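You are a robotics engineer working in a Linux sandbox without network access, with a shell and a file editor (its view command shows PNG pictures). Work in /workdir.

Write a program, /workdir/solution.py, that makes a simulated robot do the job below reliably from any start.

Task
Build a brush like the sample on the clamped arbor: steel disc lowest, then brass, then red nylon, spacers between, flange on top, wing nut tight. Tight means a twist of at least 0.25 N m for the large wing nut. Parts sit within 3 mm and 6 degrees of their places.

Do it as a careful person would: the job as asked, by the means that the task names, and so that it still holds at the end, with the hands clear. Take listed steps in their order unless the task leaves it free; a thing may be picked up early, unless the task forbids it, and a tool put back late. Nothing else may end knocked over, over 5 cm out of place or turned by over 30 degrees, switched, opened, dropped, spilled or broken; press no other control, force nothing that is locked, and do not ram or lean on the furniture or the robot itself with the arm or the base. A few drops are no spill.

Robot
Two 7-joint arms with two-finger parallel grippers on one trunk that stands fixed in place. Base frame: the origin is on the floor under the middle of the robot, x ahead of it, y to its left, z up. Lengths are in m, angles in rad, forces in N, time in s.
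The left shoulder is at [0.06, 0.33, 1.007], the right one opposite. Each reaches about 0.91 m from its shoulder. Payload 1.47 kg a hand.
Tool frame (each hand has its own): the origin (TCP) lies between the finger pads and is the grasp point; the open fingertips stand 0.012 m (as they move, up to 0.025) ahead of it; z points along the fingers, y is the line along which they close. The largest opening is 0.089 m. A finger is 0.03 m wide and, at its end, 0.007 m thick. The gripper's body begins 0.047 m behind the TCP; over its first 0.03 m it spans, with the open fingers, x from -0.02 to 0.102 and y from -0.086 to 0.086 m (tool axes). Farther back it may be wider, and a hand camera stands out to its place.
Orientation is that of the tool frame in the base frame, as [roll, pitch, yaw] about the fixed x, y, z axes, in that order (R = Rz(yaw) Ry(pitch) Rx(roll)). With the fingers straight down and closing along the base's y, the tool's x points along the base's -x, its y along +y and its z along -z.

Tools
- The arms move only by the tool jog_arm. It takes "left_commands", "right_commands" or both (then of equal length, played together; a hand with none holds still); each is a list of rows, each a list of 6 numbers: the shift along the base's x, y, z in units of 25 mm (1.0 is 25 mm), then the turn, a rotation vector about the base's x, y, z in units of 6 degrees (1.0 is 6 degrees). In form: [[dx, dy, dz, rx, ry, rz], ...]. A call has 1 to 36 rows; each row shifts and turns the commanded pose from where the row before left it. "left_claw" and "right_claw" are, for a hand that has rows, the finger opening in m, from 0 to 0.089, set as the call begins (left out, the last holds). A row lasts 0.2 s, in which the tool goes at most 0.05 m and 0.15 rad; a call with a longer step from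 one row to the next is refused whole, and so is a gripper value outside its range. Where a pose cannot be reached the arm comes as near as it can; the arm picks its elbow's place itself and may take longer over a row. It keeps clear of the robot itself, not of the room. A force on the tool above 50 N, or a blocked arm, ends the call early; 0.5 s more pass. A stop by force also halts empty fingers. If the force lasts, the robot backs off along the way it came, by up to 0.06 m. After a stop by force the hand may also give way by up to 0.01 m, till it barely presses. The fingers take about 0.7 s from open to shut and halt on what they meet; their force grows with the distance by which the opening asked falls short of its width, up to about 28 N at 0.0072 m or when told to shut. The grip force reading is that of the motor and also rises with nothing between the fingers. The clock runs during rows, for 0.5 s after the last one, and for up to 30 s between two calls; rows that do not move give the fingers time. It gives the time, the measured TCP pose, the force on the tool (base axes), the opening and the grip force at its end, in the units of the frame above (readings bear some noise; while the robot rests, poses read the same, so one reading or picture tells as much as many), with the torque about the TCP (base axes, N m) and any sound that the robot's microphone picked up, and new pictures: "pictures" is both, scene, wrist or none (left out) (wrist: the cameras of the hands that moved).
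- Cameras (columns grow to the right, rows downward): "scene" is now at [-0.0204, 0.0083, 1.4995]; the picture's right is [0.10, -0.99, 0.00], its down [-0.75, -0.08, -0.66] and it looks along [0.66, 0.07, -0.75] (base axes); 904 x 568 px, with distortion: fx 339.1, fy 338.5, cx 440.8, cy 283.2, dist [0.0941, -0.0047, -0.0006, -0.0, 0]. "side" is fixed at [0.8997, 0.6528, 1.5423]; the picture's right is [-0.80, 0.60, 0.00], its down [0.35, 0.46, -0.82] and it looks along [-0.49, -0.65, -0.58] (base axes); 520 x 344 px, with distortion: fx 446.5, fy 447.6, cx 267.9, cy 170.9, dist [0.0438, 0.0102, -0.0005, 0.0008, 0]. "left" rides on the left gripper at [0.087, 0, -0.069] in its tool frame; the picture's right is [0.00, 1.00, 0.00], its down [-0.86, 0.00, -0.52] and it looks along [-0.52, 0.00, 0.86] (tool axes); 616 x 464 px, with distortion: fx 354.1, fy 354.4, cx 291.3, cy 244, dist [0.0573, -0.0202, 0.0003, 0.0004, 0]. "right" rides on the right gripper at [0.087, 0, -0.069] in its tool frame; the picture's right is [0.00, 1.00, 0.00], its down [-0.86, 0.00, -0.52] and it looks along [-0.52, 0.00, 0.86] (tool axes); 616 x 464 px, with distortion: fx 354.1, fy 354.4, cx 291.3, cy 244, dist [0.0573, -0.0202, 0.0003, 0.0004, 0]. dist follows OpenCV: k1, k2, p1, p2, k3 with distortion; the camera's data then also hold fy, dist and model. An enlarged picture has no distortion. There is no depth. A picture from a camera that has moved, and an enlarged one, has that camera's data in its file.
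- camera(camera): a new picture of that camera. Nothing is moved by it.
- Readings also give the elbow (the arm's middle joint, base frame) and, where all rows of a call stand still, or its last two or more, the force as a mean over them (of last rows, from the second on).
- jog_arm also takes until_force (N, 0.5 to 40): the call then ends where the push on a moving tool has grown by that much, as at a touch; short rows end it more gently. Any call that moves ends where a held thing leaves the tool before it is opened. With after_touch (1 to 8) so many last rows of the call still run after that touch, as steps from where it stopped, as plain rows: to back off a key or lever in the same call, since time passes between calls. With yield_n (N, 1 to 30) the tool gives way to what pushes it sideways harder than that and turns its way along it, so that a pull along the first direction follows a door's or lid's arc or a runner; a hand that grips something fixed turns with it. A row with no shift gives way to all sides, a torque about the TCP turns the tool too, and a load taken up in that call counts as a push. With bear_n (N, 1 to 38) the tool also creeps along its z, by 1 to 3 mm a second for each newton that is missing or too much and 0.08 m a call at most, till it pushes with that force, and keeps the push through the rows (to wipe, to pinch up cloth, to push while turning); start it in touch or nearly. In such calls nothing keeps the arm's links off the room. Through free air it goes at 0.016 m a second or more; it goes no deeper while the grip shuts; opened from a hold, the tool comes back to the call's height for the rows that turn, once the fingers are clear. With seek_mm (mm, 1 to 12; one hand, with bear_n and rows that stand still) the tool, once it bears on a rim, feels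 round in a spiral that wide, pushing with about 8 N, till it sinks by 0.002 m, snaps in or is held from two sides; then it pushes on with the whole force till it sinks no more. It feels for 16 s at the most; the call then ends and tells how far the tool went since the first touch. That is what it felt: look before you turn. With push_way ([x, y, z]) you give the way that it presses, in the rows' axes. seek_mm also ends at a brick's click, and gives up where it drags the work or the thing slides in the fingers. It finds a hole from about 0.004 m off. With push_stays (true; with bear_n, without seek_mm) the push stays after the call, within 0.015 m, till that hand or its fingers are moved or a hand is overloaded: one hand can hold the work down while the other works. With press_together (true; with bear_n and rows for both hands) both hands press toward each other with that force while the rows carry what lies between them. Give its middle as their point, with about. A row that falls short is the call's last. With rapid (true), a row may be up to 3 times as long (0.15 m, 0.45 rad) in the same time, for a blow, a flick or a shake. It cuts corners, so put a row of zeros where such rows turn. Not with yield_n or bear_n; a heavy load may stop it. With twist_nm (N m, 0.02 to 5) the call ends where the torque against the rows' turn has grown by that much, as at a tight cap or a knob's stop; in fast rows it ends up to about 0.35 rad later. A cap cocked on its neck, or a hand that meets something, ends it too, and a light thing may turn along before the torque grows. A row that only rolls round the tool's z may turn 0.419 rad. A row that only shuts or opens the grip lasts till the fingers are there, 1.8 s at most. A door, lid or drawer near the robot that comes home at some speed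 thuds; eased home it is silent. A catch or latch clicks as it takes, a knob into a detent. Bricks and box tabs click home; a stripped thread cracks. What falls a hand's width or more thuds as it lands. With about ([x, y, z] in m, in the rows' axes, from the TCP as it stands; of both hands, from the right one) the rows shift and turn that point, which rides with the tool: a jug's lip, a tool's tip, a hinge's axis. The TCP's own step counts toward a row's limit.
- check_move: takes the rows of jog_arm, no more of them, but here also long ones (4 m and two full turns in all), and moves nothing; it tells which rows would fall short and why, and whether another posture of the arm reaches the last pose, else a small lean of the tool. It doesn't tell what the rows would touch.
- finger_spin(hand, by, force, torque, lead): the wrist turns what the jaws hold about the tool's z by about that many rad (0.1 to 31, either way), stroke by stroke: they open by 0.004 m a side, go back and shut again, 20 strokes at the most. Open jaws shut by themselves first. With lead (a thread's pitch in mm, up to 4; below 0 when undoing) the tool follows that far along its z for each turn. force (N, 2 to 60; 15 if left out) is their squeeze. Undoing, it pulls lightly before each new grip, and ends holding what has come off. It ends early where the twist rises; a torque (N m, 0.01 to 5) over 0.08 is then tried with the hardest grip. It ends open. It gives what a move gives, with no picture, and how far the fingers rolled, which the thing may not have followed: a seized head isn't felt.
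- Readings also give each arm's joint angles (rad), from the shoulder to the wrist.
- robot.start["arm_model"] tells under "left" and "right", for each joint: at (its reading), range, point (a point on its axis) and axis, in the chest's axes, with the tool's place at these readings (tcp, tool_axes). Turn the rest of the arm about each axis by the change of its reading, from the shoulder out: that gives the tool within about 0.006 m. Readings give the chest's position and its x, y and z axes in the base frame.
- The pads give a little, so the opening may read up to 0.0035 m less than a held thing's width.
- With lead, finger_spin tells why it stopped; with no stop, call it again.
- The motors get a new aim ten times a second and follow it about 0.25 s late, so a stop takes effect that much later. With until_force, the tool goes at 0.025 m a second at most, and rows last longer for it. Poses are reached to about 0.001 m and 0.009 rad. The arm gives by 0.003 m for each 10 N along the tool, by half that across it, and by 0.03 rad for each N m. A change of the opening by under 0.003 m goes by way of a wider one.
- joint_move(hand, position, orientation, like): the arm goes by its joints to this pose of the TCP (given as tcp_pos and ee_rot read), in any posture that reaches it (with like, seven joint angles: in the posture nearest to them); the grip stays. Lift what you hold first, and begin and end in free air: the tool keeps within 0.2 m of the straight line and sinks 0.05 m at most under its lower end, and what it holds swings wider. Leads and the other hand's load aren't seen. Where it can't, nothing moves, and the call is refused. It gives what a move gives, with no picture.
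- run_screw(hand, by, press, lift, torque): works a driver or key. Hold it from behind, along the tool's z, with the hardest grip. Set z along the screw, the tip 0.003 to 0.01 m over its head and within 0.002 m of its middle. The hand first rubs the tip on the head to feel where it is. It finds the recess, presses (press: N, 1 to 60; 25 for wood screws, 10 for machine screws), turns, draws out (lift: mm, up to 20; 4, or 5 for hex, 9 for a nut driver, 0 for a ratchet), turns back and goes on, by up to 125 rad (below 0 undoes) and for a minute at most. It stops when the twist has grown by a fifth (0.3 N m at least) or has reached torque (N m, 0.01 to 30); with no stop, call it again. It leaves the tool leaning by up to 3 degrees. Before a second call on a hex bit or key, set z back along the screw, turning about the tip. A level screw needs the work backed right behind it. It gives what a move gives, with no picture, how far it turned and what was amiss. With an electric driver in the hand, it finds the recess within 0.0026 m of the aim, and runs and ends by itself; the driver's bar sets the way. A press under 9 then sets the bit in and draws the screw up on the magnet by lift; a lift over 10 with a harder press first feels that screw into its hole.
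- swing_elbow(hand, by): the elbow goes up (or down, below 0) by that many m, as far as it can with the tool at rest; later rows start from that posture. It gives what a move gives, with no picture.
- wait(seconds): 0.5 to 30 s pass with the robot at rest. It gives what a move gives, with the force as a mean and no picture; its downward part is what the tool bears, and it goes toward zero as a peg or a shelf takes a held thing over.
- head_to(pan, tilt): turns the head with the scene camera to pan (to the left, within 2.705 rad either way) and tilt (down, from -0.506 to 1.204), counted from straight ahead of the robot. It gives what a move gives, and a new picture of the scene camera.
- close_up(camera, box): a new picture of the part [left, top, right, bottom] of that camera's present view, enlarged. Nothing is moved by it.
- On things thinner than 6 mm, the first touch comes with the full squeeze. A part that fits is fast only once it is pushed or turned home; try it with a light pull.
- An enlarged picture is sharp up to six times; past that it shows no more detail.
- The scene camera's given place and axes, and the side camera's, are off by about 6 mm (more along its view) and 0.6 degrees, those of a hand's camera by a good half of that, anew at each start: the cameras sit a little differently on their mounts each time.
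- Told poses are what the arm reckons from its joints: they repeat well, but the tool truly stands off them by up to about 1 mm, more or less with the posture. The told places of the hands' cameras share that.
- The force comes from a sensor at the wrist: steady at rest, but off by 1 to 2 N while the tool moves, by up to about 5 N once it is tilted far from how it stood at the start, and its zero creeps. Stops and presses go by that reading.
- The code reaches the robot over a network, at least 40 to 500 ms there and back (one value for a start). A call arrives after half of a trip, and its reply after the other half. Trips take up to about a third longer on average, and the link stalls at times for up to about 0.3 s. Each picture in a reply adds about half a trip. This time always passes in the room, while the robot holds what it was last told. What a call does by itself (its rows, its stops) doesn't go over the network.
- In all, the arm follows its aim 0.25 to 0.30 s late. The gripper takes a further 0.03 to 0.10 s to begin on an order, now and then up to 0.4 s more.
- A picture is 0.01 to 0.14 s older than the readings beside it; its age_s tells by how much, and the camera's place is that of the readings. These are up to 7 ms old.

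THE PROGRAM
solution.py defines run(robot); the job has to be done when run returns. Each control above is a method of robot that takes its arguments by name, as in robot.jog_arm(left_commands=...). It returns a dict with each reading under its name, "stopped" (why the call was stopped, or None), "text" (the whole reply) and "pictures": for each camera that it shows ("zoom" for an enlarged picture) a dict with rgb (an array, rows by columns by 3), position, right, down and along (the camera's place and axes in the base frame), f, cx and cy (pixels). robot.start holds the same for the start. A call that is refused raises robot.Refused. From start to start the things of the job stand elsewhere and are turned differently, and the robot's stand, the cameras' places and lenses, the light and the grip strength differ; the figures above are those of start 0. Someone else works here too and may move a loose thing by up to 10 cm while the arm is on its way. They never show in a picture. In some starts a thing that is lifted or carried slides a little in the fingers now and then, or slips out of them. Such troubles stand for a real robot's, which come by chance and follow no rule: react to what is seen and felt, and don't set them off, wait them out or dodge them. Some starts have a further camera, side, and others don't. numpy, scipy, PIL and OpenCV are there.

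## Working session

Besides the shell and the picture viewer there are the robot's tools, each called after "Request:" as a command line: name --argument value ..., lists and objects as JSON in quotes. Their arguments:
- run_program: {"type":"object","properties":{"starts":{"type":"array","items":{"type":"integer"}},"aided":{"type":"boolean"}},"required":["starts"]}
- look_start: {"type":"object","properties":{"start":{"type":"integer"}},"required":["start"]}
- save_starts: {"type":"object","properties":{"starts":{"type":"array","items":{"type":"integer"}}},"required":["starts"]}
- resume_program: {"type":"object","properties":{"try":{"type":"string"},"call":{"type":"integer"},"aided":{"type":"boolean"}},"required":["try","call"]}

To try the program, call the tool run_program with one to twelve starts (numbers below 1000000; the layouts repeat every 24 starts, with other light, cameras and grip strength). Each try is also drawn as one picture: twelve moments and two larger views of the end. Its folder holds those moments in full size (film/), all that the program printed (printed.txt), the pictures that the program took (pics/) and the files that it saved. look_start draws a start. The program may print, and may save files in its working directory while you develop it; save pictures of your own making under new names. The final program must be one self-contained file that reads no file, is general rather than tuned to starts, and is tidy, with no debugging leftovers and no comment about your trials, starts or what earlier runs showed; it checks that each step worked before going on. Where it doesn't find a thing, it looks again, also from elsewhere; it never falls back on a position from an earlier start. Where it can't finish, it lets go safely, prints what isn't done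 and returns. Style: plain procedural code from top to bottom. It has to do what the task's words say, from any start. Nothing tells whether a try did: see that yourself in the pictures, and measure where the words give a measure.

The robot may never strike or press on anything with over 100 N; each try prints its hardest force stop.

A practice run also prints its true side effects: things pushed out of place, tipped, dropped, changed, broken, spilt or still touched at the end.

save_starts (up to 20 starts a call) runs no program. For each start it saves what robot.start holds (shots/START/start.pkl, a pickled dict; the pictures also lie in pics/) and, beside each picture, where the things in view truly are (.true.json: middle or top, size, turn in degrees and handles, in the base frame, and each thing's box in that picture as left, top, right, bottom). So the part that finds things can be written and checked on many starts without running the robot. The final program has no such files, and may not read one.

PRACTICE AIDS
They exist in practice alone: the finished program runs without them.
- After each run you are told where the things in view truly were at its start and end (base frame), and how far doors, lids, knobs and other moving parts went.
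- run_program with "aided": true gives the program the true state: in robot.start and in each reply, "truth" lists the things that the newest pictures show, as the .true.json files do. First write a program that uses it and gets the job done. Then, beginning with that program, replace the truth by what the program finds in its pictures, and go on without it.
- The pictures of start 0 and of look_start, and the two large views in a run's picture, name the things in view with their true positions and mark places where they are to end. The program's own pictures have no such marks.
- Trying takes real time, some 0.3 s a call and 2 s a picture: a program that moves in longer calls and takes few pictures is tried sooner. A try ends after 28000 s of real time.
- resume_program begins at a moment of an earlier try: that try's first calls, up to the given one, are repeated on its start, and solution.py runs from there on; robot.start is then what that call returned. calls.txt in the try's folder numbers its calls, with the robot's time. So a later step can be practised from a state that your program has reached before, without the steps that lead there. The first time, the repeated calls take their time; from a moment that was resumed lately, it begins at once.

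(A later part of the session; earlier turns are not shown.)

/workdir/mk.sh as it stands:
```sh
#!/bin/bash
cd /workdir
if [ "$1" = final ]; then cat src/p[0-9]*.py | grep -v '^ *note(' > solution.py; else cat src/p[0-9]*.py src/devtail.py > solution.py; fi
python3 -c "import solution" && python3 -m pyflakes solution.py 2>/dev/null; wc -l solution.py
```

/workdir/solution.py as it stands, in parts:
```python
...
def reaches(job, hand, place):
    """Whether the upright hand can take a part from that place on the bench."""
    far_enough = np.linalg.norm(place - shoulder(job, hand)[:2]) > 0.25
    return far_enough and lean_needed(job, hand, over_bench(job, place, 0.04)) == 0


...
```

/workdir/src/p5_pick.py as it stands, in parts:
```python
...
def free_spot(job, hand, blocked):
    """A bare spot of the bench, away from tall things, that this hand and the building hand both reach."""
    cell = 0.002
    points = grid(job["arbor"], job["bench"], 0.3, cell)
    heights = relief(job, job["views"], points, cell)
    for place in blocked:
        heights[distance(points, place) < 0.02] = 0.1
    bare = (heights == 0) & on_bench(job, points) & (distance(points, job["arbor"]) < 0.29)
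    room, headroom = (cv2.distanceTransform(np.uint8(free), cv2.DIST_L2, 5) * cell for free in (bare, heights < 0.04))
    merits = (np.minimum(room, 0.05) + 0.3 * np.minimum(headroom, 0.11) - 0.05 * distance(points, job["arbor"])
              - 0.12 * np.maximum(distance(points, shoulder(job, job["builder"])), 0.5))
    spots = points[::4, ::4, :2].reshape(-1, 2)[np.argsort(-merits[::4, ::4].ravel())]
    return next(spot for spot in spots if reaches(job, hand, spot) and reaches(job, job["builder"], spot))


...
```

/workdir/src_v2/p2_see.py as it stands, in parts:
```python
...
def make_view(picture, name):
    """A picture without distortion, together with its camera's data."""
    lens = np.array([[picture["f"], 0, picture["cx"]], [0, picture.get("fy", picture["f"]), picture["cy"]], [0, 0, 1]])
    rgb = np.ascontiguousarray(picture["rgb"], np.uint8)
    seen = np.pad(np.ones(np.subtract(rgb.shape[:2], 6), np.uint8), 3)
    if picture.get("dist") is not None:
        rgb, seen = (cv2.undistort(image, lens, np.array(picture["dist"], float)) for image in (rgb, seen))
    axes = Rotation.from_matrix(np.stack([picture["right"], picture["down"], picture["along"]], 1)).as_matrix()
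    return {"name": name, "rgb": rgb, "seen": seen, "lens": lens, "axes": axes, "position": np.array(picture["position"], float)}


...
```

Request:
run_program --starts '[274,298,265,266,267,268,270,271,272,273,276,277]' --aided true

```text
start 274: the program ran to its end; ended at 777 s after 315 calls; force stops 0; side effects: none; picture: runs/034_start274/film.png
truly, at the start (base frame, m): steel brush disc middle [0.35, 0.42, 0.855], turned -51.0 degrees; arbor spacer middle [0.522, 0.35, 0.854], turned -46.0 degrees; brass brush disc middle [0.298, 0.606, 0.855], turned 50.0 degrees; arbor spacer middle [0.382, 0.586, 0.854], turned -124.0 degrees; nylon brush disc middle [0.482, 0.529, 0.855], turned -45.0 degrees; clamping flange middle [0.454, 0.367, 0.854], turned -30.0 degrees; large wing nut middle [0.434, 0.277, 0.861], turned 72.0 degrees; mounted brush sample middle [0.579, 0.308, 0.915], turned -45.0 degrees
truly, at the end (base frame, m): steel brush disc middle [0.463, 0.449, 0.905], turned -92.0 degrees; arbor spacer middle [0.463, 0.449, 0.933], turned -159.0 degrees; brass brush disc middle [0.463, 0.449, 0.924], turned 88.0 degrees; arbor spacer middle [0.464, 0.449, 0.914], turned -111.0 degrees; nylon brush disc middle [0.463, 0.449, 0.943], turned -122.0 degrees; clamping flange middle [0.463, 0.449, 0.952], turned 76.0 degrees; large wing nut middle [0.463, 0.449, 0.967], turned -178.0 degrees; steel bar middle [0.396, 0.651, 0.856], turned -45.0 degrees; mounted brush sample middle [0.579, 0.308, 0.915], turned -45.0 degrees; safety goggles middle [0.636, 0.467, 0.887], turned -45.0 degrees; steel bar middle [0.431, 0.686, 0.856], turned -42.0 degrees
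truly, parts that move: wire wheel switch turns from 0 (shut) to 35 (open) degrees: -0 at the start, -0 to -0 on the way, -0 at the end; wire wheel turns from 0 (shut) to 360 (open) degrees: 0 at the start, 0 to 0 on the way, 0 at the end
The brush is built and its wing nut is tight.

start 298: the program ran to its end; ended at 809 s after 343 calls; force stops 0; side effects: none; picture: runs/034_start298/film.png
truly, at the start (base frame, m): steel brush disc middle [0.35, 0.42, 0.855], turned -51.0 degrees; arbor spacer middle [0.522, 0.35, 0.854], turned -46.0 degrees; brass brush disc middle [0.298, 0.606, 0.855], turned 50.0 degrees; arbor spacer middle [0.382, 0.586, 0.854], turned -124.0 degrees; nylon brush disc middle [0.482, 0.529, 0.855], turned -45.0 degrees; clamping flange middle [0.454, 0.367, 0.854], turned -30.0 degrees; large wing nut middle [0.434, 0.277, 0.861], turned 72.0 degrees; mounted brush sample middle [0.579, 0.308, 0.915], turned -45.0 degrees; safety goggles middle [0.636, 0.467, 0.887], turned -45.0 degrees; steel bar middle [0.396, 0.651, 0.856], turned -45.0 degrees
truly, at the end (base frame, m): steel brush disc middle [0.463, 0.449, 0.905], turned -75.0 degrees; arbor spacer middle [0.463, 0.449, 0.933], turned -80.0 degrees; brass brush disc middle [0.464, 0.449, 0.924], turned 87.0 degrees; arbor spacer middle [0.464, 0.449, 0.914], turned -93.0 degrees; nylon brush disc middle [0.463, 0.449, 0.943], turned -125.0 degrees; clamping flange middle [0.463, 0.449, 0.952], turned 119.0 degrees; large wing nut middle [0.463, 0.449, 0.967], turned 172.0 degrees; steel bar middle [0.396, 0.651, 0.856], turned -45.0 degrees; mounted brush sample middle [0.579, 0.308, 0.915], turned -45.0 degrees; safety goggles middle [0.636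, 0.467, 0.887], turned -45.0 degrees; steel bar middle [0.431, 0.686, 0.856], turned -42.0 degrees
truly, parts that move: wire wheel switch turns from 0 (shut) to 35 (open) degrees: -0 at the start, -0 to -0 on the way, -0 at the end; wire wheel turns from 0 (shut) to 360 (open) degrees: 0 at the start, 0 to 0 on the way, 0 at the end
Setback: stopped in row 7 (left hand): the held thing left the tool; the commanded pose is now the measured one
The brush is built and its wing nut is tight.

start 265: the program ran to its end; ended at 947 s after 399 calls; force stops 0; side effects: none; picture: runs/034_start265/film.png
truly, at the start (base frame, m): steel brush disc middle [0.569, 0.124, 0.855], turned -81.0 degrees; arbor spacer middle [0.638, -0.165, 0.854], turned -106.0 degrees; brass brush disc middle [0.614, 0.234, 0.855], turned -93.0 degrees; arbor spacer middle [0.673, 0.057, 0.854], turned -99.0 degrees; nylon brush disc middle [0.673, 0.136, 0.855], turned -110.0 degrees; clamping flange middle [0.647, -0.115, 0.854], turned -76.0 degrees; large wing nut middle [0.568, -0.057, 0.861], turned -83.0 degrees
truly, at the end (base frame, m): steel brush disc middle [0.645, -0.01, 0.905], turned -22.0 degrees; arbor spacer middle [0.645, -0.01, 0.914], turned 165.0 degrees; brass brush disc middle [0.645, -0.01, 0.924], turned -13.0 degrees; arbor spacer middle [0.645, -0.01, 0.933], turned -67.0 degrees; nylon brush disc middle [0.645, -0.01, 0.943], turned -29.0 degrees; clamping flange middle [0.645, -0.01, 0.952], turned 168.0 degrees; large wing nut middle [0.645, -0.01, 0.967], turned -11.0 degrees
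truly, parts that move: wire wheel switch turns from 0 (shut) to 35 (open) degrees: -0 at the start, -0 to -0 on the way, -0 at the end; wire wheel turns from 0 (shut) to 360 (open) degrees: 0 at the start, 0 to 0 on the way, 0 at the end
Setback: the left arm does not reach [0.67 0.06 1.04]
The brush is built and its wing nut is tight.

start 266: the program ran to its end; ended at 707 s after 315 calls; force stops 0; side effects: none; picture: runs/034_start266/film.png
truly, at the start (base frame, m): steel brush disc middle [0.423, 0.046, 0.855], turned -97.0 degrees; arbor spacer middle [0.488, -0.109, 0.854], turned -62.0 degrees; brass brush disc middle [0.478, 0.193, 0.855], turned 1.0 degrees; arbor spacer middle [0.373, 0.128, 0.854], turned -84.0 degrees; nylon brush disc middle [0.629, 0.009, 0.855], turned -88.0 degrees; clamping flange middle [0.459, -0.175, 0.854], turned -3.0 degrees; large wing nut middle [0.377, -0.189, 0.861], turned -64.0 degrees; mounted brush sample middle [0.525, -0.262, 0.915], turned -97.0 degrees; safety goggles middle [0.63, -0.12, 0.887], turned -90.0 degrees; steel bar middle [0.59, 0.18, 0.856], turned -90.0 degrees
truly, at the end (base frame, m): steel brush disc middle [0.495, -0.01, 0.905], turned -124.0 degrees; arbor spacer middle [0.495, -0.01, 0.933], turned -71.0 degrees; brass brush disc middle [0.495, -0.01, 0.924], turned -11.0 degrees; arbor spacer middle [0.495, -0.01, 0.914], turned -99.0 degrees; nylon brush disc middle [0.495, -0.01, 0.943], turned -11.0 degrees; clamping flange middle [0.495, -0.01, 0.952], turned 46.0 degrees; large wing nut middle [0.495, -0.01, 0.967], turned -71.0 degrees; mounted brush sample middle [0.525, -0.262, 0.915], turned -97.0 degrees
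truly, parts that move: wire wheel switch turns from 0 (shut) to 35 (open) degrees: -0 at the start, -0 to -0 on the way, -0 at the end; wire wheel turns from 0 (shut) to 360 (open) degrees: 0 at the start, 0 to 0 on the way, 0 at the end
Setback: the nylon part slipped out of the fingers
The brush is built and its wing nut is tight.

start 267: the program ran to its end; ended at 934 s after 402 calls; force stops 0; side effects: none; picture: runs/034_start267/film.png
truly, at the start (base frame, m): steel brush disc middle [0.533, -0.049, 0.855], turned -115.0 degrees; arbor spacer middle [0.517, -0.113, 0.854], turned -100.0 degrees; brass brush disc middle [0.675, 0.096, 0.855], turned -115.0 degrees; arbor spacer middle [0.572, 0.063, 0.854], turned -111.0 degrees; nylon brush disc middle [0.63, -0.033, 0.855], turned -74.0 degrees; clamping flange middle [0.643, -0.232, 0.854], turned -99.0 degrees; large wing nut middle [0.558, -0.261, 0.861], turned -124.0 degrees
truly, at the end (base frame, m): steel brush disc middle [0.645, -0.11, 0.905], turned -112.0 degrees; arbor spacer middle [0.645, -0.11, 0.933], turned 85.0 degrees; brass brush disc middle [0.645, -0.11, 0.924], turned -165.0 degrees; arbor spacer middle [0.645, -0.11, 0.914], turned -129.0 degrees; nylon brush disc middle [0.645, -0.11, 0.943], turned -178.0 degrees; clamping flange middle [0.645, -0.11, 0.952], turned 125.0 degrees; large wing nut middle [0.645, -0.11, 0.967], turned 162.0 degrees
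truly, parts that move: wire wheel switch turns from 0 (shut) to 35 (open) degrees: -0 at the start, -0 to -0 on the way, -0 at the end; wire wheel turns from 0 (shut) to 360 (open) degrees: 0 at the start, 0 to 0 on the way, 0 at the end
Setback: stopped in row 11 (right hand): the held thing left the tool; the commanded pose is now the measured one
Setback: stopped in row 15 (right hand): the held thing left the tool; the commanded pose is now the measured one
The brush is built and its wing nut is tight.

start 268: the program ran to its end; ended at 680 s after 295 calls; force stops 0; side effects: none; picture: runs/034_start268/film.png
truly, at the start (base frame, m): steel brush disc middle [0.469, -0.05, 0.855], turned -72.0 degrees; arbor spacer middle [0.497, -0.246, 0.854], turned -52.0 degrees; brass brush disc middle [0.604, 0.122, 0.855], turned -57.0 degrees; arbor spacer middle [0.535, 0.154, 0.854], turned 107.0 degrees; nylon brush disc middle [0.632, -0.007, 0.855], turned -89.0 degrees; clamping flange middle [0.582, -0.208, 0.854], turned -64.0 degrees; large wing nut middle [0.476, -0.324, 0.861], turned -88.0 degrees; mounted brush sample middle [0.589, -0.379, 0.915], turned -83.0 degrees; steel bar middle [0.69, 0.08, 0.856], turned -90.0 degrees; safety goggles middle [0.73, -0.22, 0.887], turned -90.0 degrees
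truly, at the end (base frame, m): steel brush disc middle [0.595, -0.11, 0.905], turned -48.0 degrees; arbor spacer middle [0.595, -0.11, 0.933], turned -2.0 degrees; brass brush disc middle [0.595, -0.11, 0.924], turned -17.0 degrees; arbor spacer middle [0.595, -0.11, 0.914], turned 136.0 degrees; nylon brush disc middle [0.595, -0.11, 0.943], turned 122.0 degrees; clamping flange middle [0.595, -0.11, 0.952], turned -164.0 degrees; large wing nut middle [0.595, -0.11, 0.967], turned 169.0 degrees; mounted brush sample middle [0.589, -0.379, 0.915], turned -83.0 degrees
truly, parts that move: wire wheel switch turns from 0 (shut) to 35 (open) degrees: -0 at the start, -0 to -0 on the way, -0 at the end; wire wheel turns from 0 (shut) to 360 (open) degrees: 0 at the start, 0 to 0 on the way, 0 at the end
The brush is built and its wing nut is tight.

start 270: the program ran to its end; ended at 783 s after 336 calls; force stops 0; side effects: none; picture: runs/034_start270/film.png
truly, at the start (base frame, m): steel brush disc middle [0.437, 0.047, 0.855], turned -175.0 degrees; arbor spacer middle [0.487, -0.072, 0.854], turned -100.0 degrees; brass brush disc middle [0.56, 0.301, 0.855], turned -69.0 degrees; arbor spacer middle [0.431, 0.237, 0.854], turned -124.0 degrees; nylon brush disc middle [0.517, 0.197, 0.855], turned -170.0 degrees; clamping flange middle [0.55, 0.001, 0.854], turned -80.0 degrees; large wing nut middle [0.418, -0.052, 0.861], turned -83.0 degrees; mounted brush sample middle [0.441, -0.175, 0.915], turned -111.0 degrees
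truly, at the end (base frame, m): steel brush disc middle [0.545, 0.09, 0.905], turned 175.0 degrees; arbor spacer middle [0.545, 0.09, 0.914], turned -95.0 degrees; brass brush disc middle [0.545, 0.09, 0.924], turned -106.0 degrees; arbor spacer middle [0.545, 0.09, 0.933], turned -139.0 degrees; nylon brush disc middle [0.545, 0.09, 0.943], turned -150.0 degrees; clamping flange middle [0.545, 0.09, 0.952], turned -46.0 degrees; large wing nut middle [0.545, 0.09, 0.967], turned 94.0 degrees; mounted brush sample middle [0.441, -0.175, 0.915], turned -111.0 degrees
truly, parts that move: wire wheel switch turns from 0 (shut) to 35 (open) degrees: -0 at the start, -0 to -0 on the way, -0 at the end; wire wheel turns from 0 (shut) to 360 (open) degrees: 0 at the start, 0 to 0 on the way, 0 at the end
Setback: the fingers did not close on the spacer part
The brush is built and its wing nut is tight.

start 271: the program ran to its end; ended at 817 s after 344 calls; force stops 0; side effects: none; picture: runs/034_start271/film.png
truly, at the start (base frame, m): steel brush disc middle [0.536, 0.008, 0.855], turned -79.0 degrees; arbor spacer middle [0.57, -0.179, 0.854], turned -75.0 degrees; brass brush disc middle [0.615, 0.21, 0.855], turned -66.0 degrees; arbor spacer middle [0.566, 0.12, 0.854], turned -108.0 degrees; nylon brush disc middle [0.499, 0.101, 0.855], turned -71.0 degrees; clamping flange middle [0.586, -0.124, 0.854], turned -47.0 degrees; large wing nut middle [0.457, -0.059, 0.861], turned 77.0 degrees; mounted brush sample middle [0.651, -0.263, 0.915], turned -91.0 degrees
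truly, at the end (base frame, m): steel brush disc middle [0.595, -0.01, 0.905], turned 61.0 degrees; arbor spacer middle [0.595, -0.01, 0.933], turned -130.0 degrees; brass brush disc middle [0.595, -0.01, 0.924], turned -70.0 degrees; arbor spacer middle [0.595, -0.01, 0.914], turned -152.0 degrees; nylon brush disc middle [0.595, -0.01, 0.943], turned -94.0 degrees; clamping flange middle [0.595, -0.01, 0.952], turned 57.0 degrees; large wing nut middle [0.595, -0.01, 0.967], turned -91.0 degrees
truly, parts that move: wire wheel switch turns from 0 (shut) to 35 (open) degrees: -0 at the start, -0 to -0 on the way, -0 at the end; wire wheel turns from 0 (shut) to 360 (open) degrees: 0 at the start, 0 to 0 on the way, 0 at the end
The brush is built and its wing nut is tight.

start 272: the program ran to its end; ended at 843 s after 358 calls; force stops 0; side effects: none; picture: runs/034_start272/film.png
truly, at the start (base frame, m): steel brush disc middle [0.429, -0.058, 0.855], turned -93.0 degrees; arbor spacer middle [0.412, -0.115, 0.854], turned 100.0 degrees; brass brush disc middle [0.562, 0.179, 0.855], turned -98.0 degrees; arbor spacer middle [0.464, 0.041, 0.854], turned -50.0 degrees; nylon brush disc middle [0.576, 0.025, 0.855], turned -117.0 degrees; clamping flange middle [0.558, -0.202, 0.854], turned -55.0 degrees; large wing nut middle [0.484, -0.272, 0.861], turned -48.0 degrees; mounted brush sample middle [0.587, -0.313, 0.915], turned -106.0 degrees; safety goggles middle [0.68, -0.17, 0.887], turned -90.0 degrees
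truly, at the end (base frame, m): steel brush disc middle [0.545, -0.06, 0.905], turned 169.0 degrees; arbor spacer middle [0.545, -0.06, 0.933], turned 139.0 degrees; brass brush disc middle [0.545, -0.06, 0.924], turned -99.0 degrees; arbor spacer middle [0.545, -0.06, 0.914], turned -8.0 degrees; nylon brush disc middle [0.545, -0.06, 0.943], turned -125.0 degrees; clamping flange middle [0.545, -0.06, 0.952], turned 168.0 degrees; large wing nut middle [0.545, -0.06, 0.967], turned 176.0 degrees; mounted brush sample middle [0.587, -0.313, 0.915], turned -106.0 degrees
truly, parts that move: wire wheel switch turns from 0 (shut) to 35 (open) degrees: -0 at the start, -0 to -0 on the way, -0 at the end; wire wheel turns from 0 (shut) to 360 (open) degrees: 0 at the start, 0 to 0 on the way, 0 at the end
Setback: the steel part no longer lies flat under the hand
The brush is built and its wing nut is tight.

start 273: the program ran to its end; ended at 949 s after 429 calls; force stops 0; side effects: none; picture: runs/034_start273/film.png
truly, at the start (base frame, m): steel brush disc middle [0.55, 0.012, 0.855], turned -74.0 degrees; arbor spacer middle [0.489, -0.062, 0.854], turned -97.0 degrees; brass brush disc middle [0.678, 0.19, 0.855], turned -86.0 degrees; arbor spacer middle [0.486, 0.13, 0.854], turned -92.0 degrees; nylon brush disc middle [0.675, 0.067, 0.855], turned -120.0 degrees; clamping flange middle [0.614, -0.103, 0.854], turned 174.0 degrees; large wing nut middle [0.536, -0.229, 0.861], turned 180.0 degrees
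truly, at the end (base frame, m): steel brush disc middle [0.645, -0.01, 0.905], turned -35.0 degrees; arbor spacer middle [0.645, -0.01, 0.914], turned 12.0 degrees; brass brush disc middle [0.645, -0.011, 0.924], turned -52.0 degrees; arbor spacer middle [0.645, -0.01, 0.933], turned -165.0 degrees; nylon brush disc middle [0.645, -0.01, 0.943], turned -149.0 degrees; clamping flange middle [0.645, -0.01, 0.952], turned 23.0 degrees; large wing nut middle [0.645, -0.01, 0.967], turned 161.0 degrees
truly, parts that move: wire wheel switch turns from 0 (shut) to 35 (open) degrees: -0 at the start, -0 to -0 on the way, -0 at the end; wire wheel turns from 0 (shut) to 360 (open) degrees: 0 at the start, 0 to 0 on the way, 0 at the end
Setback: the steel part slipped out of the fingers
Setback: the steel part no longer lies flat under the hand
Setback: the steel part slipped out of the fingers
Setback: the nut part slipped out of the fingers
The brush is built and its wing nut is tight.

start 276: the program ran to its end; ended at 776 s after 314 calls; force stops 0; side effects: none; picture: runs/034_start276/film.png
truly, at the start (base frame, m): steel brush disc middle [0.49, 0.178, 0.855], turned -57.0 degrees; arbor spacer middle [0.536, 0.102, 0.854], turned 133.0 degrees; brass brush disc middle [0.627, 0.316, 0.855], turned -109.0 degrees; arbor spacer middle [0.461, 0.254, 0.854], turned -75.0 degrees; nylon brush disc middle [0.695, 0.134, 0.855], turned -97.0 degrees; clamping flange middle [0.562, 0.029, 0.854], turned -74.0 degrees; large wing nut middle [0.576, -0.113, 0.861], turned -62.0 degrees
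truly, at the end (base frame, m): steel brush disc middle [0.595, 0.09, 0.905], turned -47.0 degrees; arbor spacer middle [0.595, 0.09, 0.933], turned -137.0 degrees; brass brush disc middle [0.595, 0.09, 0.924], turned -117.0 degrees; arbor spacer middle [0.595, 0.09, 0.914], turned -85.0 degrees; nylon brush disc middle [0.595, 0.09, 0.943], turned 149.0 degrees; clamping flange middle [0.595, 0.09, 0.952], turned 47.0 degrees; large wing nut middle [0.595, 0.09, 0.967], turned -63.0 degrees
truly, parts that move: wire wheel switch turns from 0 (shut) to 35 (open) degrees: -0 at the start, -0 to -0 on the way, -0 at the end; wire wheel turns from 0 (shut) to 360 (open) degrees: 0 at the start, 0 to 0 on the way, 0 at the end
The brush is built and its wing nut is tight.

start 277: the program ran to its end; ended at 685 s after 300 calls; force stops 0; side effects: none; picture: runs/034_start277/film.png
truly, at the start (base frame, m): steel brush disc middle [0.432, 0.053, 0.855], turned -107.0 degrees; arbor spacer middle [0.493, -0.139, 0.854], turned -80.0 degrees; brass brush disc middle [0.509, 0.234, 0.855], turned -92.0 degrees; arbor spacer middle [0.585, 0.226, 0.854], turned 2.0 degrees; nylon brush disc middle [0.574, 0.115, 0.855], turned 87.0 degrees; clamping flange middle [0.496, -0.053, 0.854], turned -84.0 degrees; large wing nut middle [0.477, -0.225, 0.861], turned -57.0 degrees; safety goggles middle [0.68, -0.12, 0.887], turned -90.0 degrees; mounted brush sample middle [0.635, -0.269, 0.915], turned -113.0 degrees
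truly, at the end (base frame, m): steel brush disc middle [0.545, -0.01, 0.905], turned -137.0 degrees; arbor spacer middle [0.545, -0.01, 0.933], turned -55.0 degrees; brass brush disc middle [0.545, -0.01, 0.924], turned -115.0 degrees; arbor spacer middle [0.545, -0.01, 0.914], turned -25.0 degrees; nylon brush disc middle [0.545, -0.01, 0.943], turned 54.0 degrees; clamping flange middle [0.545, -0.01, 0.952], turned 39.0 degrees; large wing nut middle [0.545, -0.01, 0.967], turned -78.0 degrees
truly, parts that move: wire wheel switch turns from 0 (shut) to 35 (open) degrees: -0 at the start, -0 to -0 on the way, -0 at the end; wire wheel turns from 0 (shut) to 360 (open) degrees: 0 at the start, 0 to 0 on the way, 0 at the end
The brush is built and its wing nut is tight.
```

```bash
cd /workdir && cp -r src src_v3 && grep -B6 -A6 "does not reach" runs/034_start265/log.txt; grep -h twists runs/034*/log.txt | cut -c1-260; grep -h felt runs/034*/log.txt | awk '{printf "%s ",$3}'
```

```text
[114] grip brass None [-0.33  0.  ] 0.12
[117] close 0.0 [ 0.24 -0.16] 0.77
[126] held brass [-0.3   0.31 13.94] 0.67 23.94
[129] tip brass -12.53
[130] seat brass -0.33
[135] felt 9.74
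[143] PRINT Setback: the left arm does not reach [0.67 0.06 1.04]
[148] grip spacer None [0.49 0.  ] 1.94
[151] close 0.0 [-0.19  0.66] 0.94
[158] aside [ 0.53 -0.12] 0.86 0.0 0.0
[162] down 1.28
[168] grip spacer None [-0.49  0.  ] 0.45
[171] close 0.0 [ 0.96 -0.39] 0.95
[388] twists [0.12 0.14 0.15 0.16 0.14 0.14 0.11 0.21 0.24 0.22 0.25 0.3  0.31 0.33 0.36 0.38 0.41 0.48 0.5  0.54]
[304] twists [0.12 0.11 0.12 0.17 0.17 0.23 0.3  0.33 0.43 0.48 0.54 0.66]
[391] twists [0.13 0.13 0.15 0.15 0.16 0.17 0.26 0.23 0.3  0.38 0.42 0.47 0.52 0.65]
[282] twists [0.1  0.12 0.11 0.16 0.14 0.11 0.27 0.22 0.26 0.28 0.35 0.41 0.48 0.64]
[325] twists [0.2  0.13 0.16 0.25 0.21 0.35 0.36 0.36 0.4  0.31 0.48 0.4  0.53 0.44]
[331] twists [0.08 0.1  0.11 0.12 0.11 0.12 0.17 0.2  0.17 0.2  0.25 0.34 0.4  0.36 0.51 0.51 0.71]
[346] twists [0.1  0.13 0.12 0.12 0.19 0.16 0.26 0.29 0.34 0.39 0.52 0.53 0.51]
[416] twists [0.11 0.11 0.13 0.14 0.11 0.19 0.17 0.21 0.22 0.28 0.21 0.24 0.3  0.38 0.38 0.42 0.36 0.47 0.47 0.58]
[304] twists [0.07 0.08 0.13 0.12 0.14 0.17 0.3  0.4  0.44 0.48 0.56]
[302] twists [0.13 0.17 0.22 0.36 0.46 0.39 0.52 0.66]
[289] twists [0.11 0.12 0.14 0.13 0.16 0.17 0.15 0.18 0.23 0.28 0.28 0.31 0.4  0.42 0.63 0.66]
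[332] twists [0.12 0.1  0.1  0.13 0.15 0.18 0.17 0.31 0.33 0.38 0.48 0.57 0.67]
9.94 8.84 9.74 8.74 9.74 7.84 18.84 9.44 8.95 7.85 9.05 8.15 8.95 7.05 17.75 8.65 0.58 9.58 1.98 8.58 9.48 8.48 9.58 7.48 18.38 9.08 10.22 9.02 9.72 8.92 10.12 8.22 18.82 9.82 9.49 8.49 9.49 8.59 9.39 7.49 18.19 8.99 10.31 9.11 10.11 9.11 10.21 8.31 19.11 9.91 10.21 9.11 10.11 8.91 10.11 8.01 18.81 9.71 9.72 8.92 9.82 8.82 9.92 7.72 18.42 9.22 9.75 8.75 9.85 8.65 9.55 7.65 18.65 9.55 9.53 8.43 9.53 8.83 9.63 7.83 18.73 9.53 9.57 8.47 9.77 8.77 9.47 7.77 18.47 9.37 9.25 8.55 9.45 0.65 8.35 9.25 7.65 18.25 9.15 
```

View /workdir/runs/034_start265/film.png

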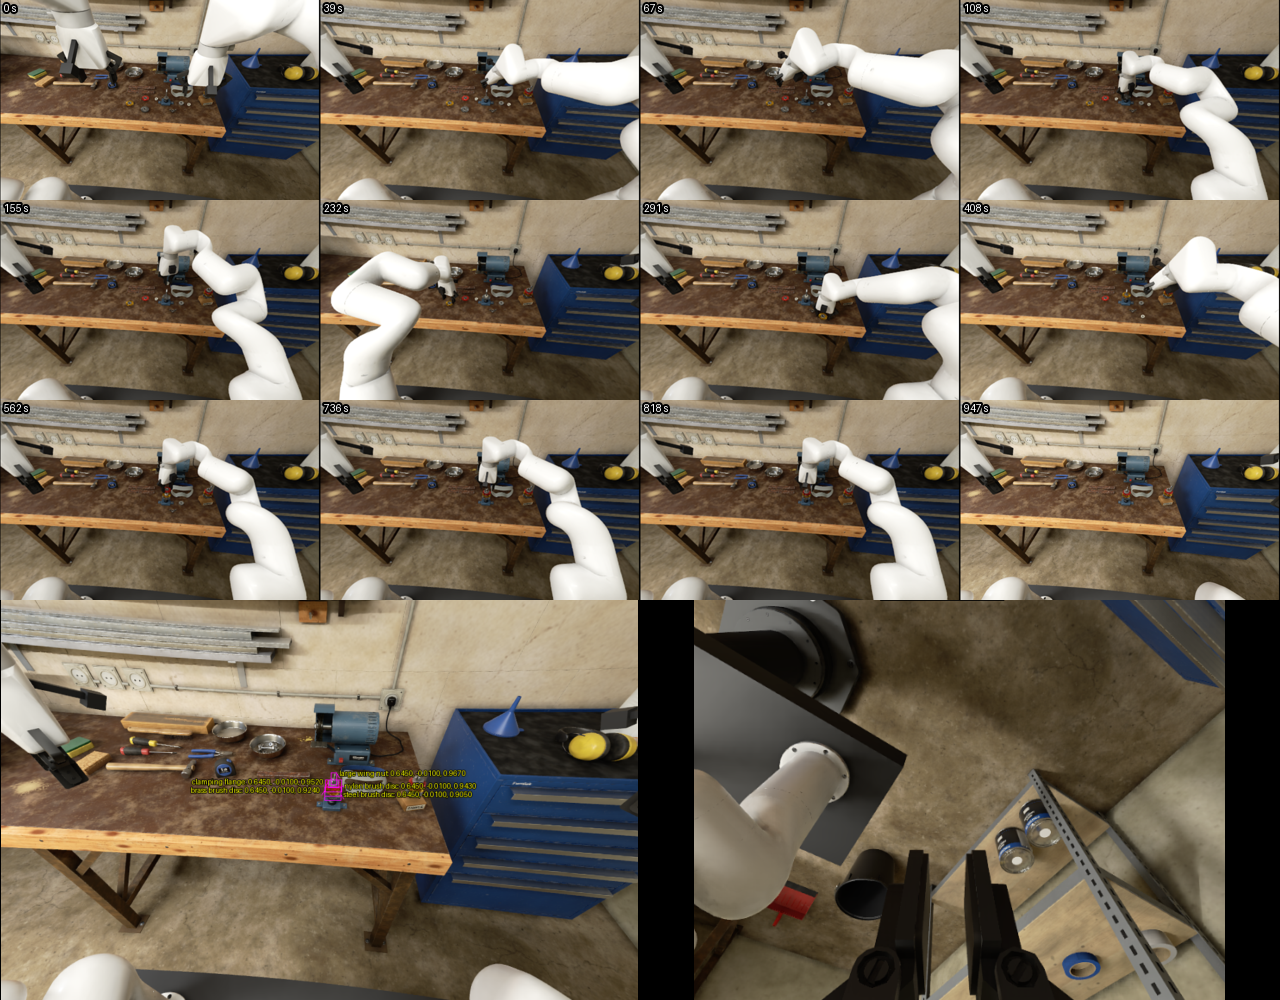

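```bash
cd /workdir && awk '$1>=136 && $1<=150' runs/034_start265/moves.txt | cut -c1-420; grep -h -A8 "did not close" runs/034_start270/log.txt; grep -h -B4 "did not close" runs/034_start270/log.txt
```

```text
136 move r 326.2 [0.6436, -0.0103, 1.0393] [3.136, -0.028, 0.58] F [0.3, -0.3, 0.2] Tz -0.01 w 0.0136 q [0.394, 0.846, 0.314, 0.613, -0.241, 1.676, -0.005] {} []
137 move r 331.1 [0.3308, -0.4493, 1.2182] [-3.138, -0.005, 0.581] F [0.0, -0.1, 0.1] Tz 0.0 w 0.0136 q [-0.176, -0.478, -0.15, 1.747, -0.065, 1.866, -0.911] {} []
138 move l 335.6 [0.63, 0.0742, 1.1083] [3.138, -0.501, -0.421] F [0.0, 0.5, -0.2] Tz -0.03 w 0.0884 q [2.449, -0.361, -1.827, 1.656, -0.497, 0.918, 0.304] {'left_claw': 0.0888} []
140 move l 338.2 [0.6665, 0.06, 1.0471] [-3.136, -0.096, -0.421] F [-0.9, -0.2, -0.5] Tz 0.0 w 0.0351 q [3.061, -1.035, -1.656, 0.824, -1.152, 1.78, 0.36] {'left_claw': 0.036} ['left hand out of reach, approached as far as the arm can: row 4 (row 4: joint 1 at its end (1 is at the shoulder); short by 0.01 m and 0.052 rad)']
141 move l 339.1 [0.6663, 0.0599, 1.0479] [-3.134, -0.098, -0.422] F [-0.6, -0.2, 0.0] Tz 0.01 w 0.0351 q [3.061, -1.033, -1.656, 0.824, -1.152, 1.78, 0.358] {'left_claw': 0.036} ['left hand out of reach, approached as far as the arm can: row 1 (row 1: joint 1 at its end (1 is at the shoulder); short by 0.01 m and 0.052 rad)']
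142 move l 340.1 [0.6663, 0.0599, 1.0479] [-3.136, -0.098, -0.422] F [-0.7, 0.3, 0.1] Tz 0.0 w 0.0351 q [3.061, -1.033, -1.656, 0.824, -1.152, 1.78, 0.358] {'left_claw': 0.036} ['left hand out of reach, approached as far as the arm can: row 1 (row 1: joint 1 at its end (1 is at the shoulder); short by 0.011 m and 0.052 rad)']
143 move l 341.0 [0.6663, 0.0599, 1.0479] [-3.136, -0.098, -0.422] F [-0.4, -0.1, -0.1] Tz 0.0 w 0.0351 q [3.061, -1.033, -1.656, 0.824, -1.152, 1.78, 0.358] {'left_claw': 0.036} ['left hand out of reach, approached as far as the arm can: row 1 (row 1: joint 1 at its end (1 is at the shoulder); short by 0.011 m and 0.052 rad)']
144 move l 345.9 [0.3298, 0.4491, 1.2172] [3.136, 0.002, -0.576] F [-0.5, 0.0, 0.0] Tz 0.0 w 0.0351 q [1.578, -1.124, -0.557, 1.628, -0.778, 2.403, 0.108] {} []
145 seek_part l 347.9 [0.3298, 0.4493, 1.217] [3.133, 0.0, -0.573] F [-0.2, -0.2, 0.4] Tz 0.0 w 0.0351 q [0.569, -0.618, -0.539, 1.73, -0.318, 1.946, -0.576] {'hand': 'left', 'position': [0.3298, 0.4491, 1.2172], 'orientation': [3.136, 0.002, -0.576], 'like': [0, -0.3, 0, 1.5, 0, 1.8, 0]} []
146 move l 352.4 [0.6308, 0.0746, 1.1085] [-3.136, -0.499, -0.423] F [0.0, 0.3, -0.3] Tz -0.01 w 0.0887 q [0.709, 0.134, -0.309, 1.67, 0.054, 0.845, -0.035] {'left_claw': 0.0888} []
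148 move l 355.2 [0.6712, 0.0571, 1.0386] [3.137, -0.044, -0.42] F [-0.4, -0.4, -0.2] Tz 0.01 w 0.036 q [0.527, 0.838, -0.307, 0.635, 0.236, 1.648, -0.073] {'left_claw': 0.036} []
149 move l 358.1 [0.6724, 0.0563, 1.0393] [3.11, -0.026, 0.492] F [0.0, -0.2, 0.4] Tz 0.0 w 0.036 q [0.546, 0.88, -0.398, 0.565, 0.309, 1.686, 0.827] {} []
150 move l 364.6 [0.6721, 0.0557, 0.9098] [3.14, -0.003, 0.491] F [-0.4, -0.4, 0.0] Tz 0.0 w 0.036 q [0.665, 0.822, -0.435, 1.066, 0.323, 1.312, 0.766] {'until_force': 4} []
[109] PRINT Setback: the fingers did not close on the spacer part
[115] grip spacer None [-0.02  0.  ] 0.2
[118] close 0.0 [-0.02 -0.15] 0.95
[127] held spacer [ 0.04 -0.4  17.9 ] 0.55 26.9
[129] tip spacer -12.64
[130] seat spacer 10.96
[131] seek -0.64
[131] seat spacer -0.64
[136] felt 8.59
[89] seat brass -0.68
[97] felt 9.49
[101] grip spacer None [0. 0.] 0.0
[104] close 0.0 [ 0.71 -0.08] 0.95
[109] PRINT Setback: the fingers did not close on the spacer part
```

```bash
cd /workdir && for d in runs/034*; do n=$(grep twists $d/log.txt | tail -1 | sed 's/\[\([0-9]*\)\].*/\1/'); echo -n "$d: "; awk -v n=$n '$1>=n && $1<=n+2' $d/moves.txt | grep -o 'Tz [-0-9.]*' | tr '\n' ' '; echo; done; ./mk.sh final; grep -n "note\b\|note(" solution.py; awk '{ if (length($0)>125) print FILENAME": "FNR": "length($0) }' solution.py
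```

```text
runs/034_start265: Tz 0.54 Tz 0.0 Tz 0.0 
runs/034_start266: Tz 0.66 Tz 0.01 Tz -0.01 
runs/034_start267: Tz 0.65 Tz -0.03 Tz 0.01 
runs/034_start268: Tz 0.64 Tz -0.02 Tz 0.0 
runs/034_start270: Tz 0.44 Tz -0.01 Tz 0.0 
runs/034_start271: Tz 0.71 Tz -0.02 Tz 0.0 
runs/034_start272: Tz 0.51 Tz -0.02 Tz 0.0 
runs/034_start273: Tz 0.58 Tz 0.0 Tz 0.0 
runs/034_start274: Tz 0.56 Tz -0.04 Tz -0.03 
runs/034_start276: Tz 0.66 Tz -0.01 Tz 0.0 
runs/034_start277: Tz 0.66 Tz -0.05 Tz 0.0 
runs/034_start298: Tz 0.67 Tz 0.0 Tz 0.0 
1086 solution.py
solution.py: 194: 129
```

```bash
cd /workdir && python3 - <<'E'
s=open('src/p5_pick.py').read()
old="""    spots = points[::4, ::4, :2].reshape(-1, 2)[np.argsort(-merits[::4, ::4].ravel())]
    return next(spot for spot in spots if reaches(job, hand, spot) and reaches(job, job["builder"], spot))
"""
new="""    for spot in points[::4, ::4, :2].reshape(-1, 2)[np.argsort(-merits[::4, ::4].ravel())]:
        if reaches(job, hand, spot) and reaches(job, job["builder"], spot):
            return spot
    raise RuntimeError("no spot on the bench is within reach of both hands")
"""
assert old in s
open('src/p5_pick.py','w').write(s.replace(old,new))
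s=open('src/p2_see.py').read()
old="""    return {"name": name, "rgb": rgb, "seen": seen, "lens": lens, "axes": axes, "position": np.array(picture["position"], float)}
"""
new="""    position = np.array(picture["position"], float)
    return {"name": name, "rgb": rgb, "seen": seen, "lens": lens, "axes": axes, "position": position}
"""
assert old in s
open('src/p2_see.py','w').write(s.replace(old,new))
E
./mk.sh final; md5sum solution.py; grep -n "open(\|truth\|pickle\|note(" solution.py; cp solution.py final_v1.py
```

```text
1089 solution.py
49da202f62428f5f72bdd2740f8faf32  solution.py
```

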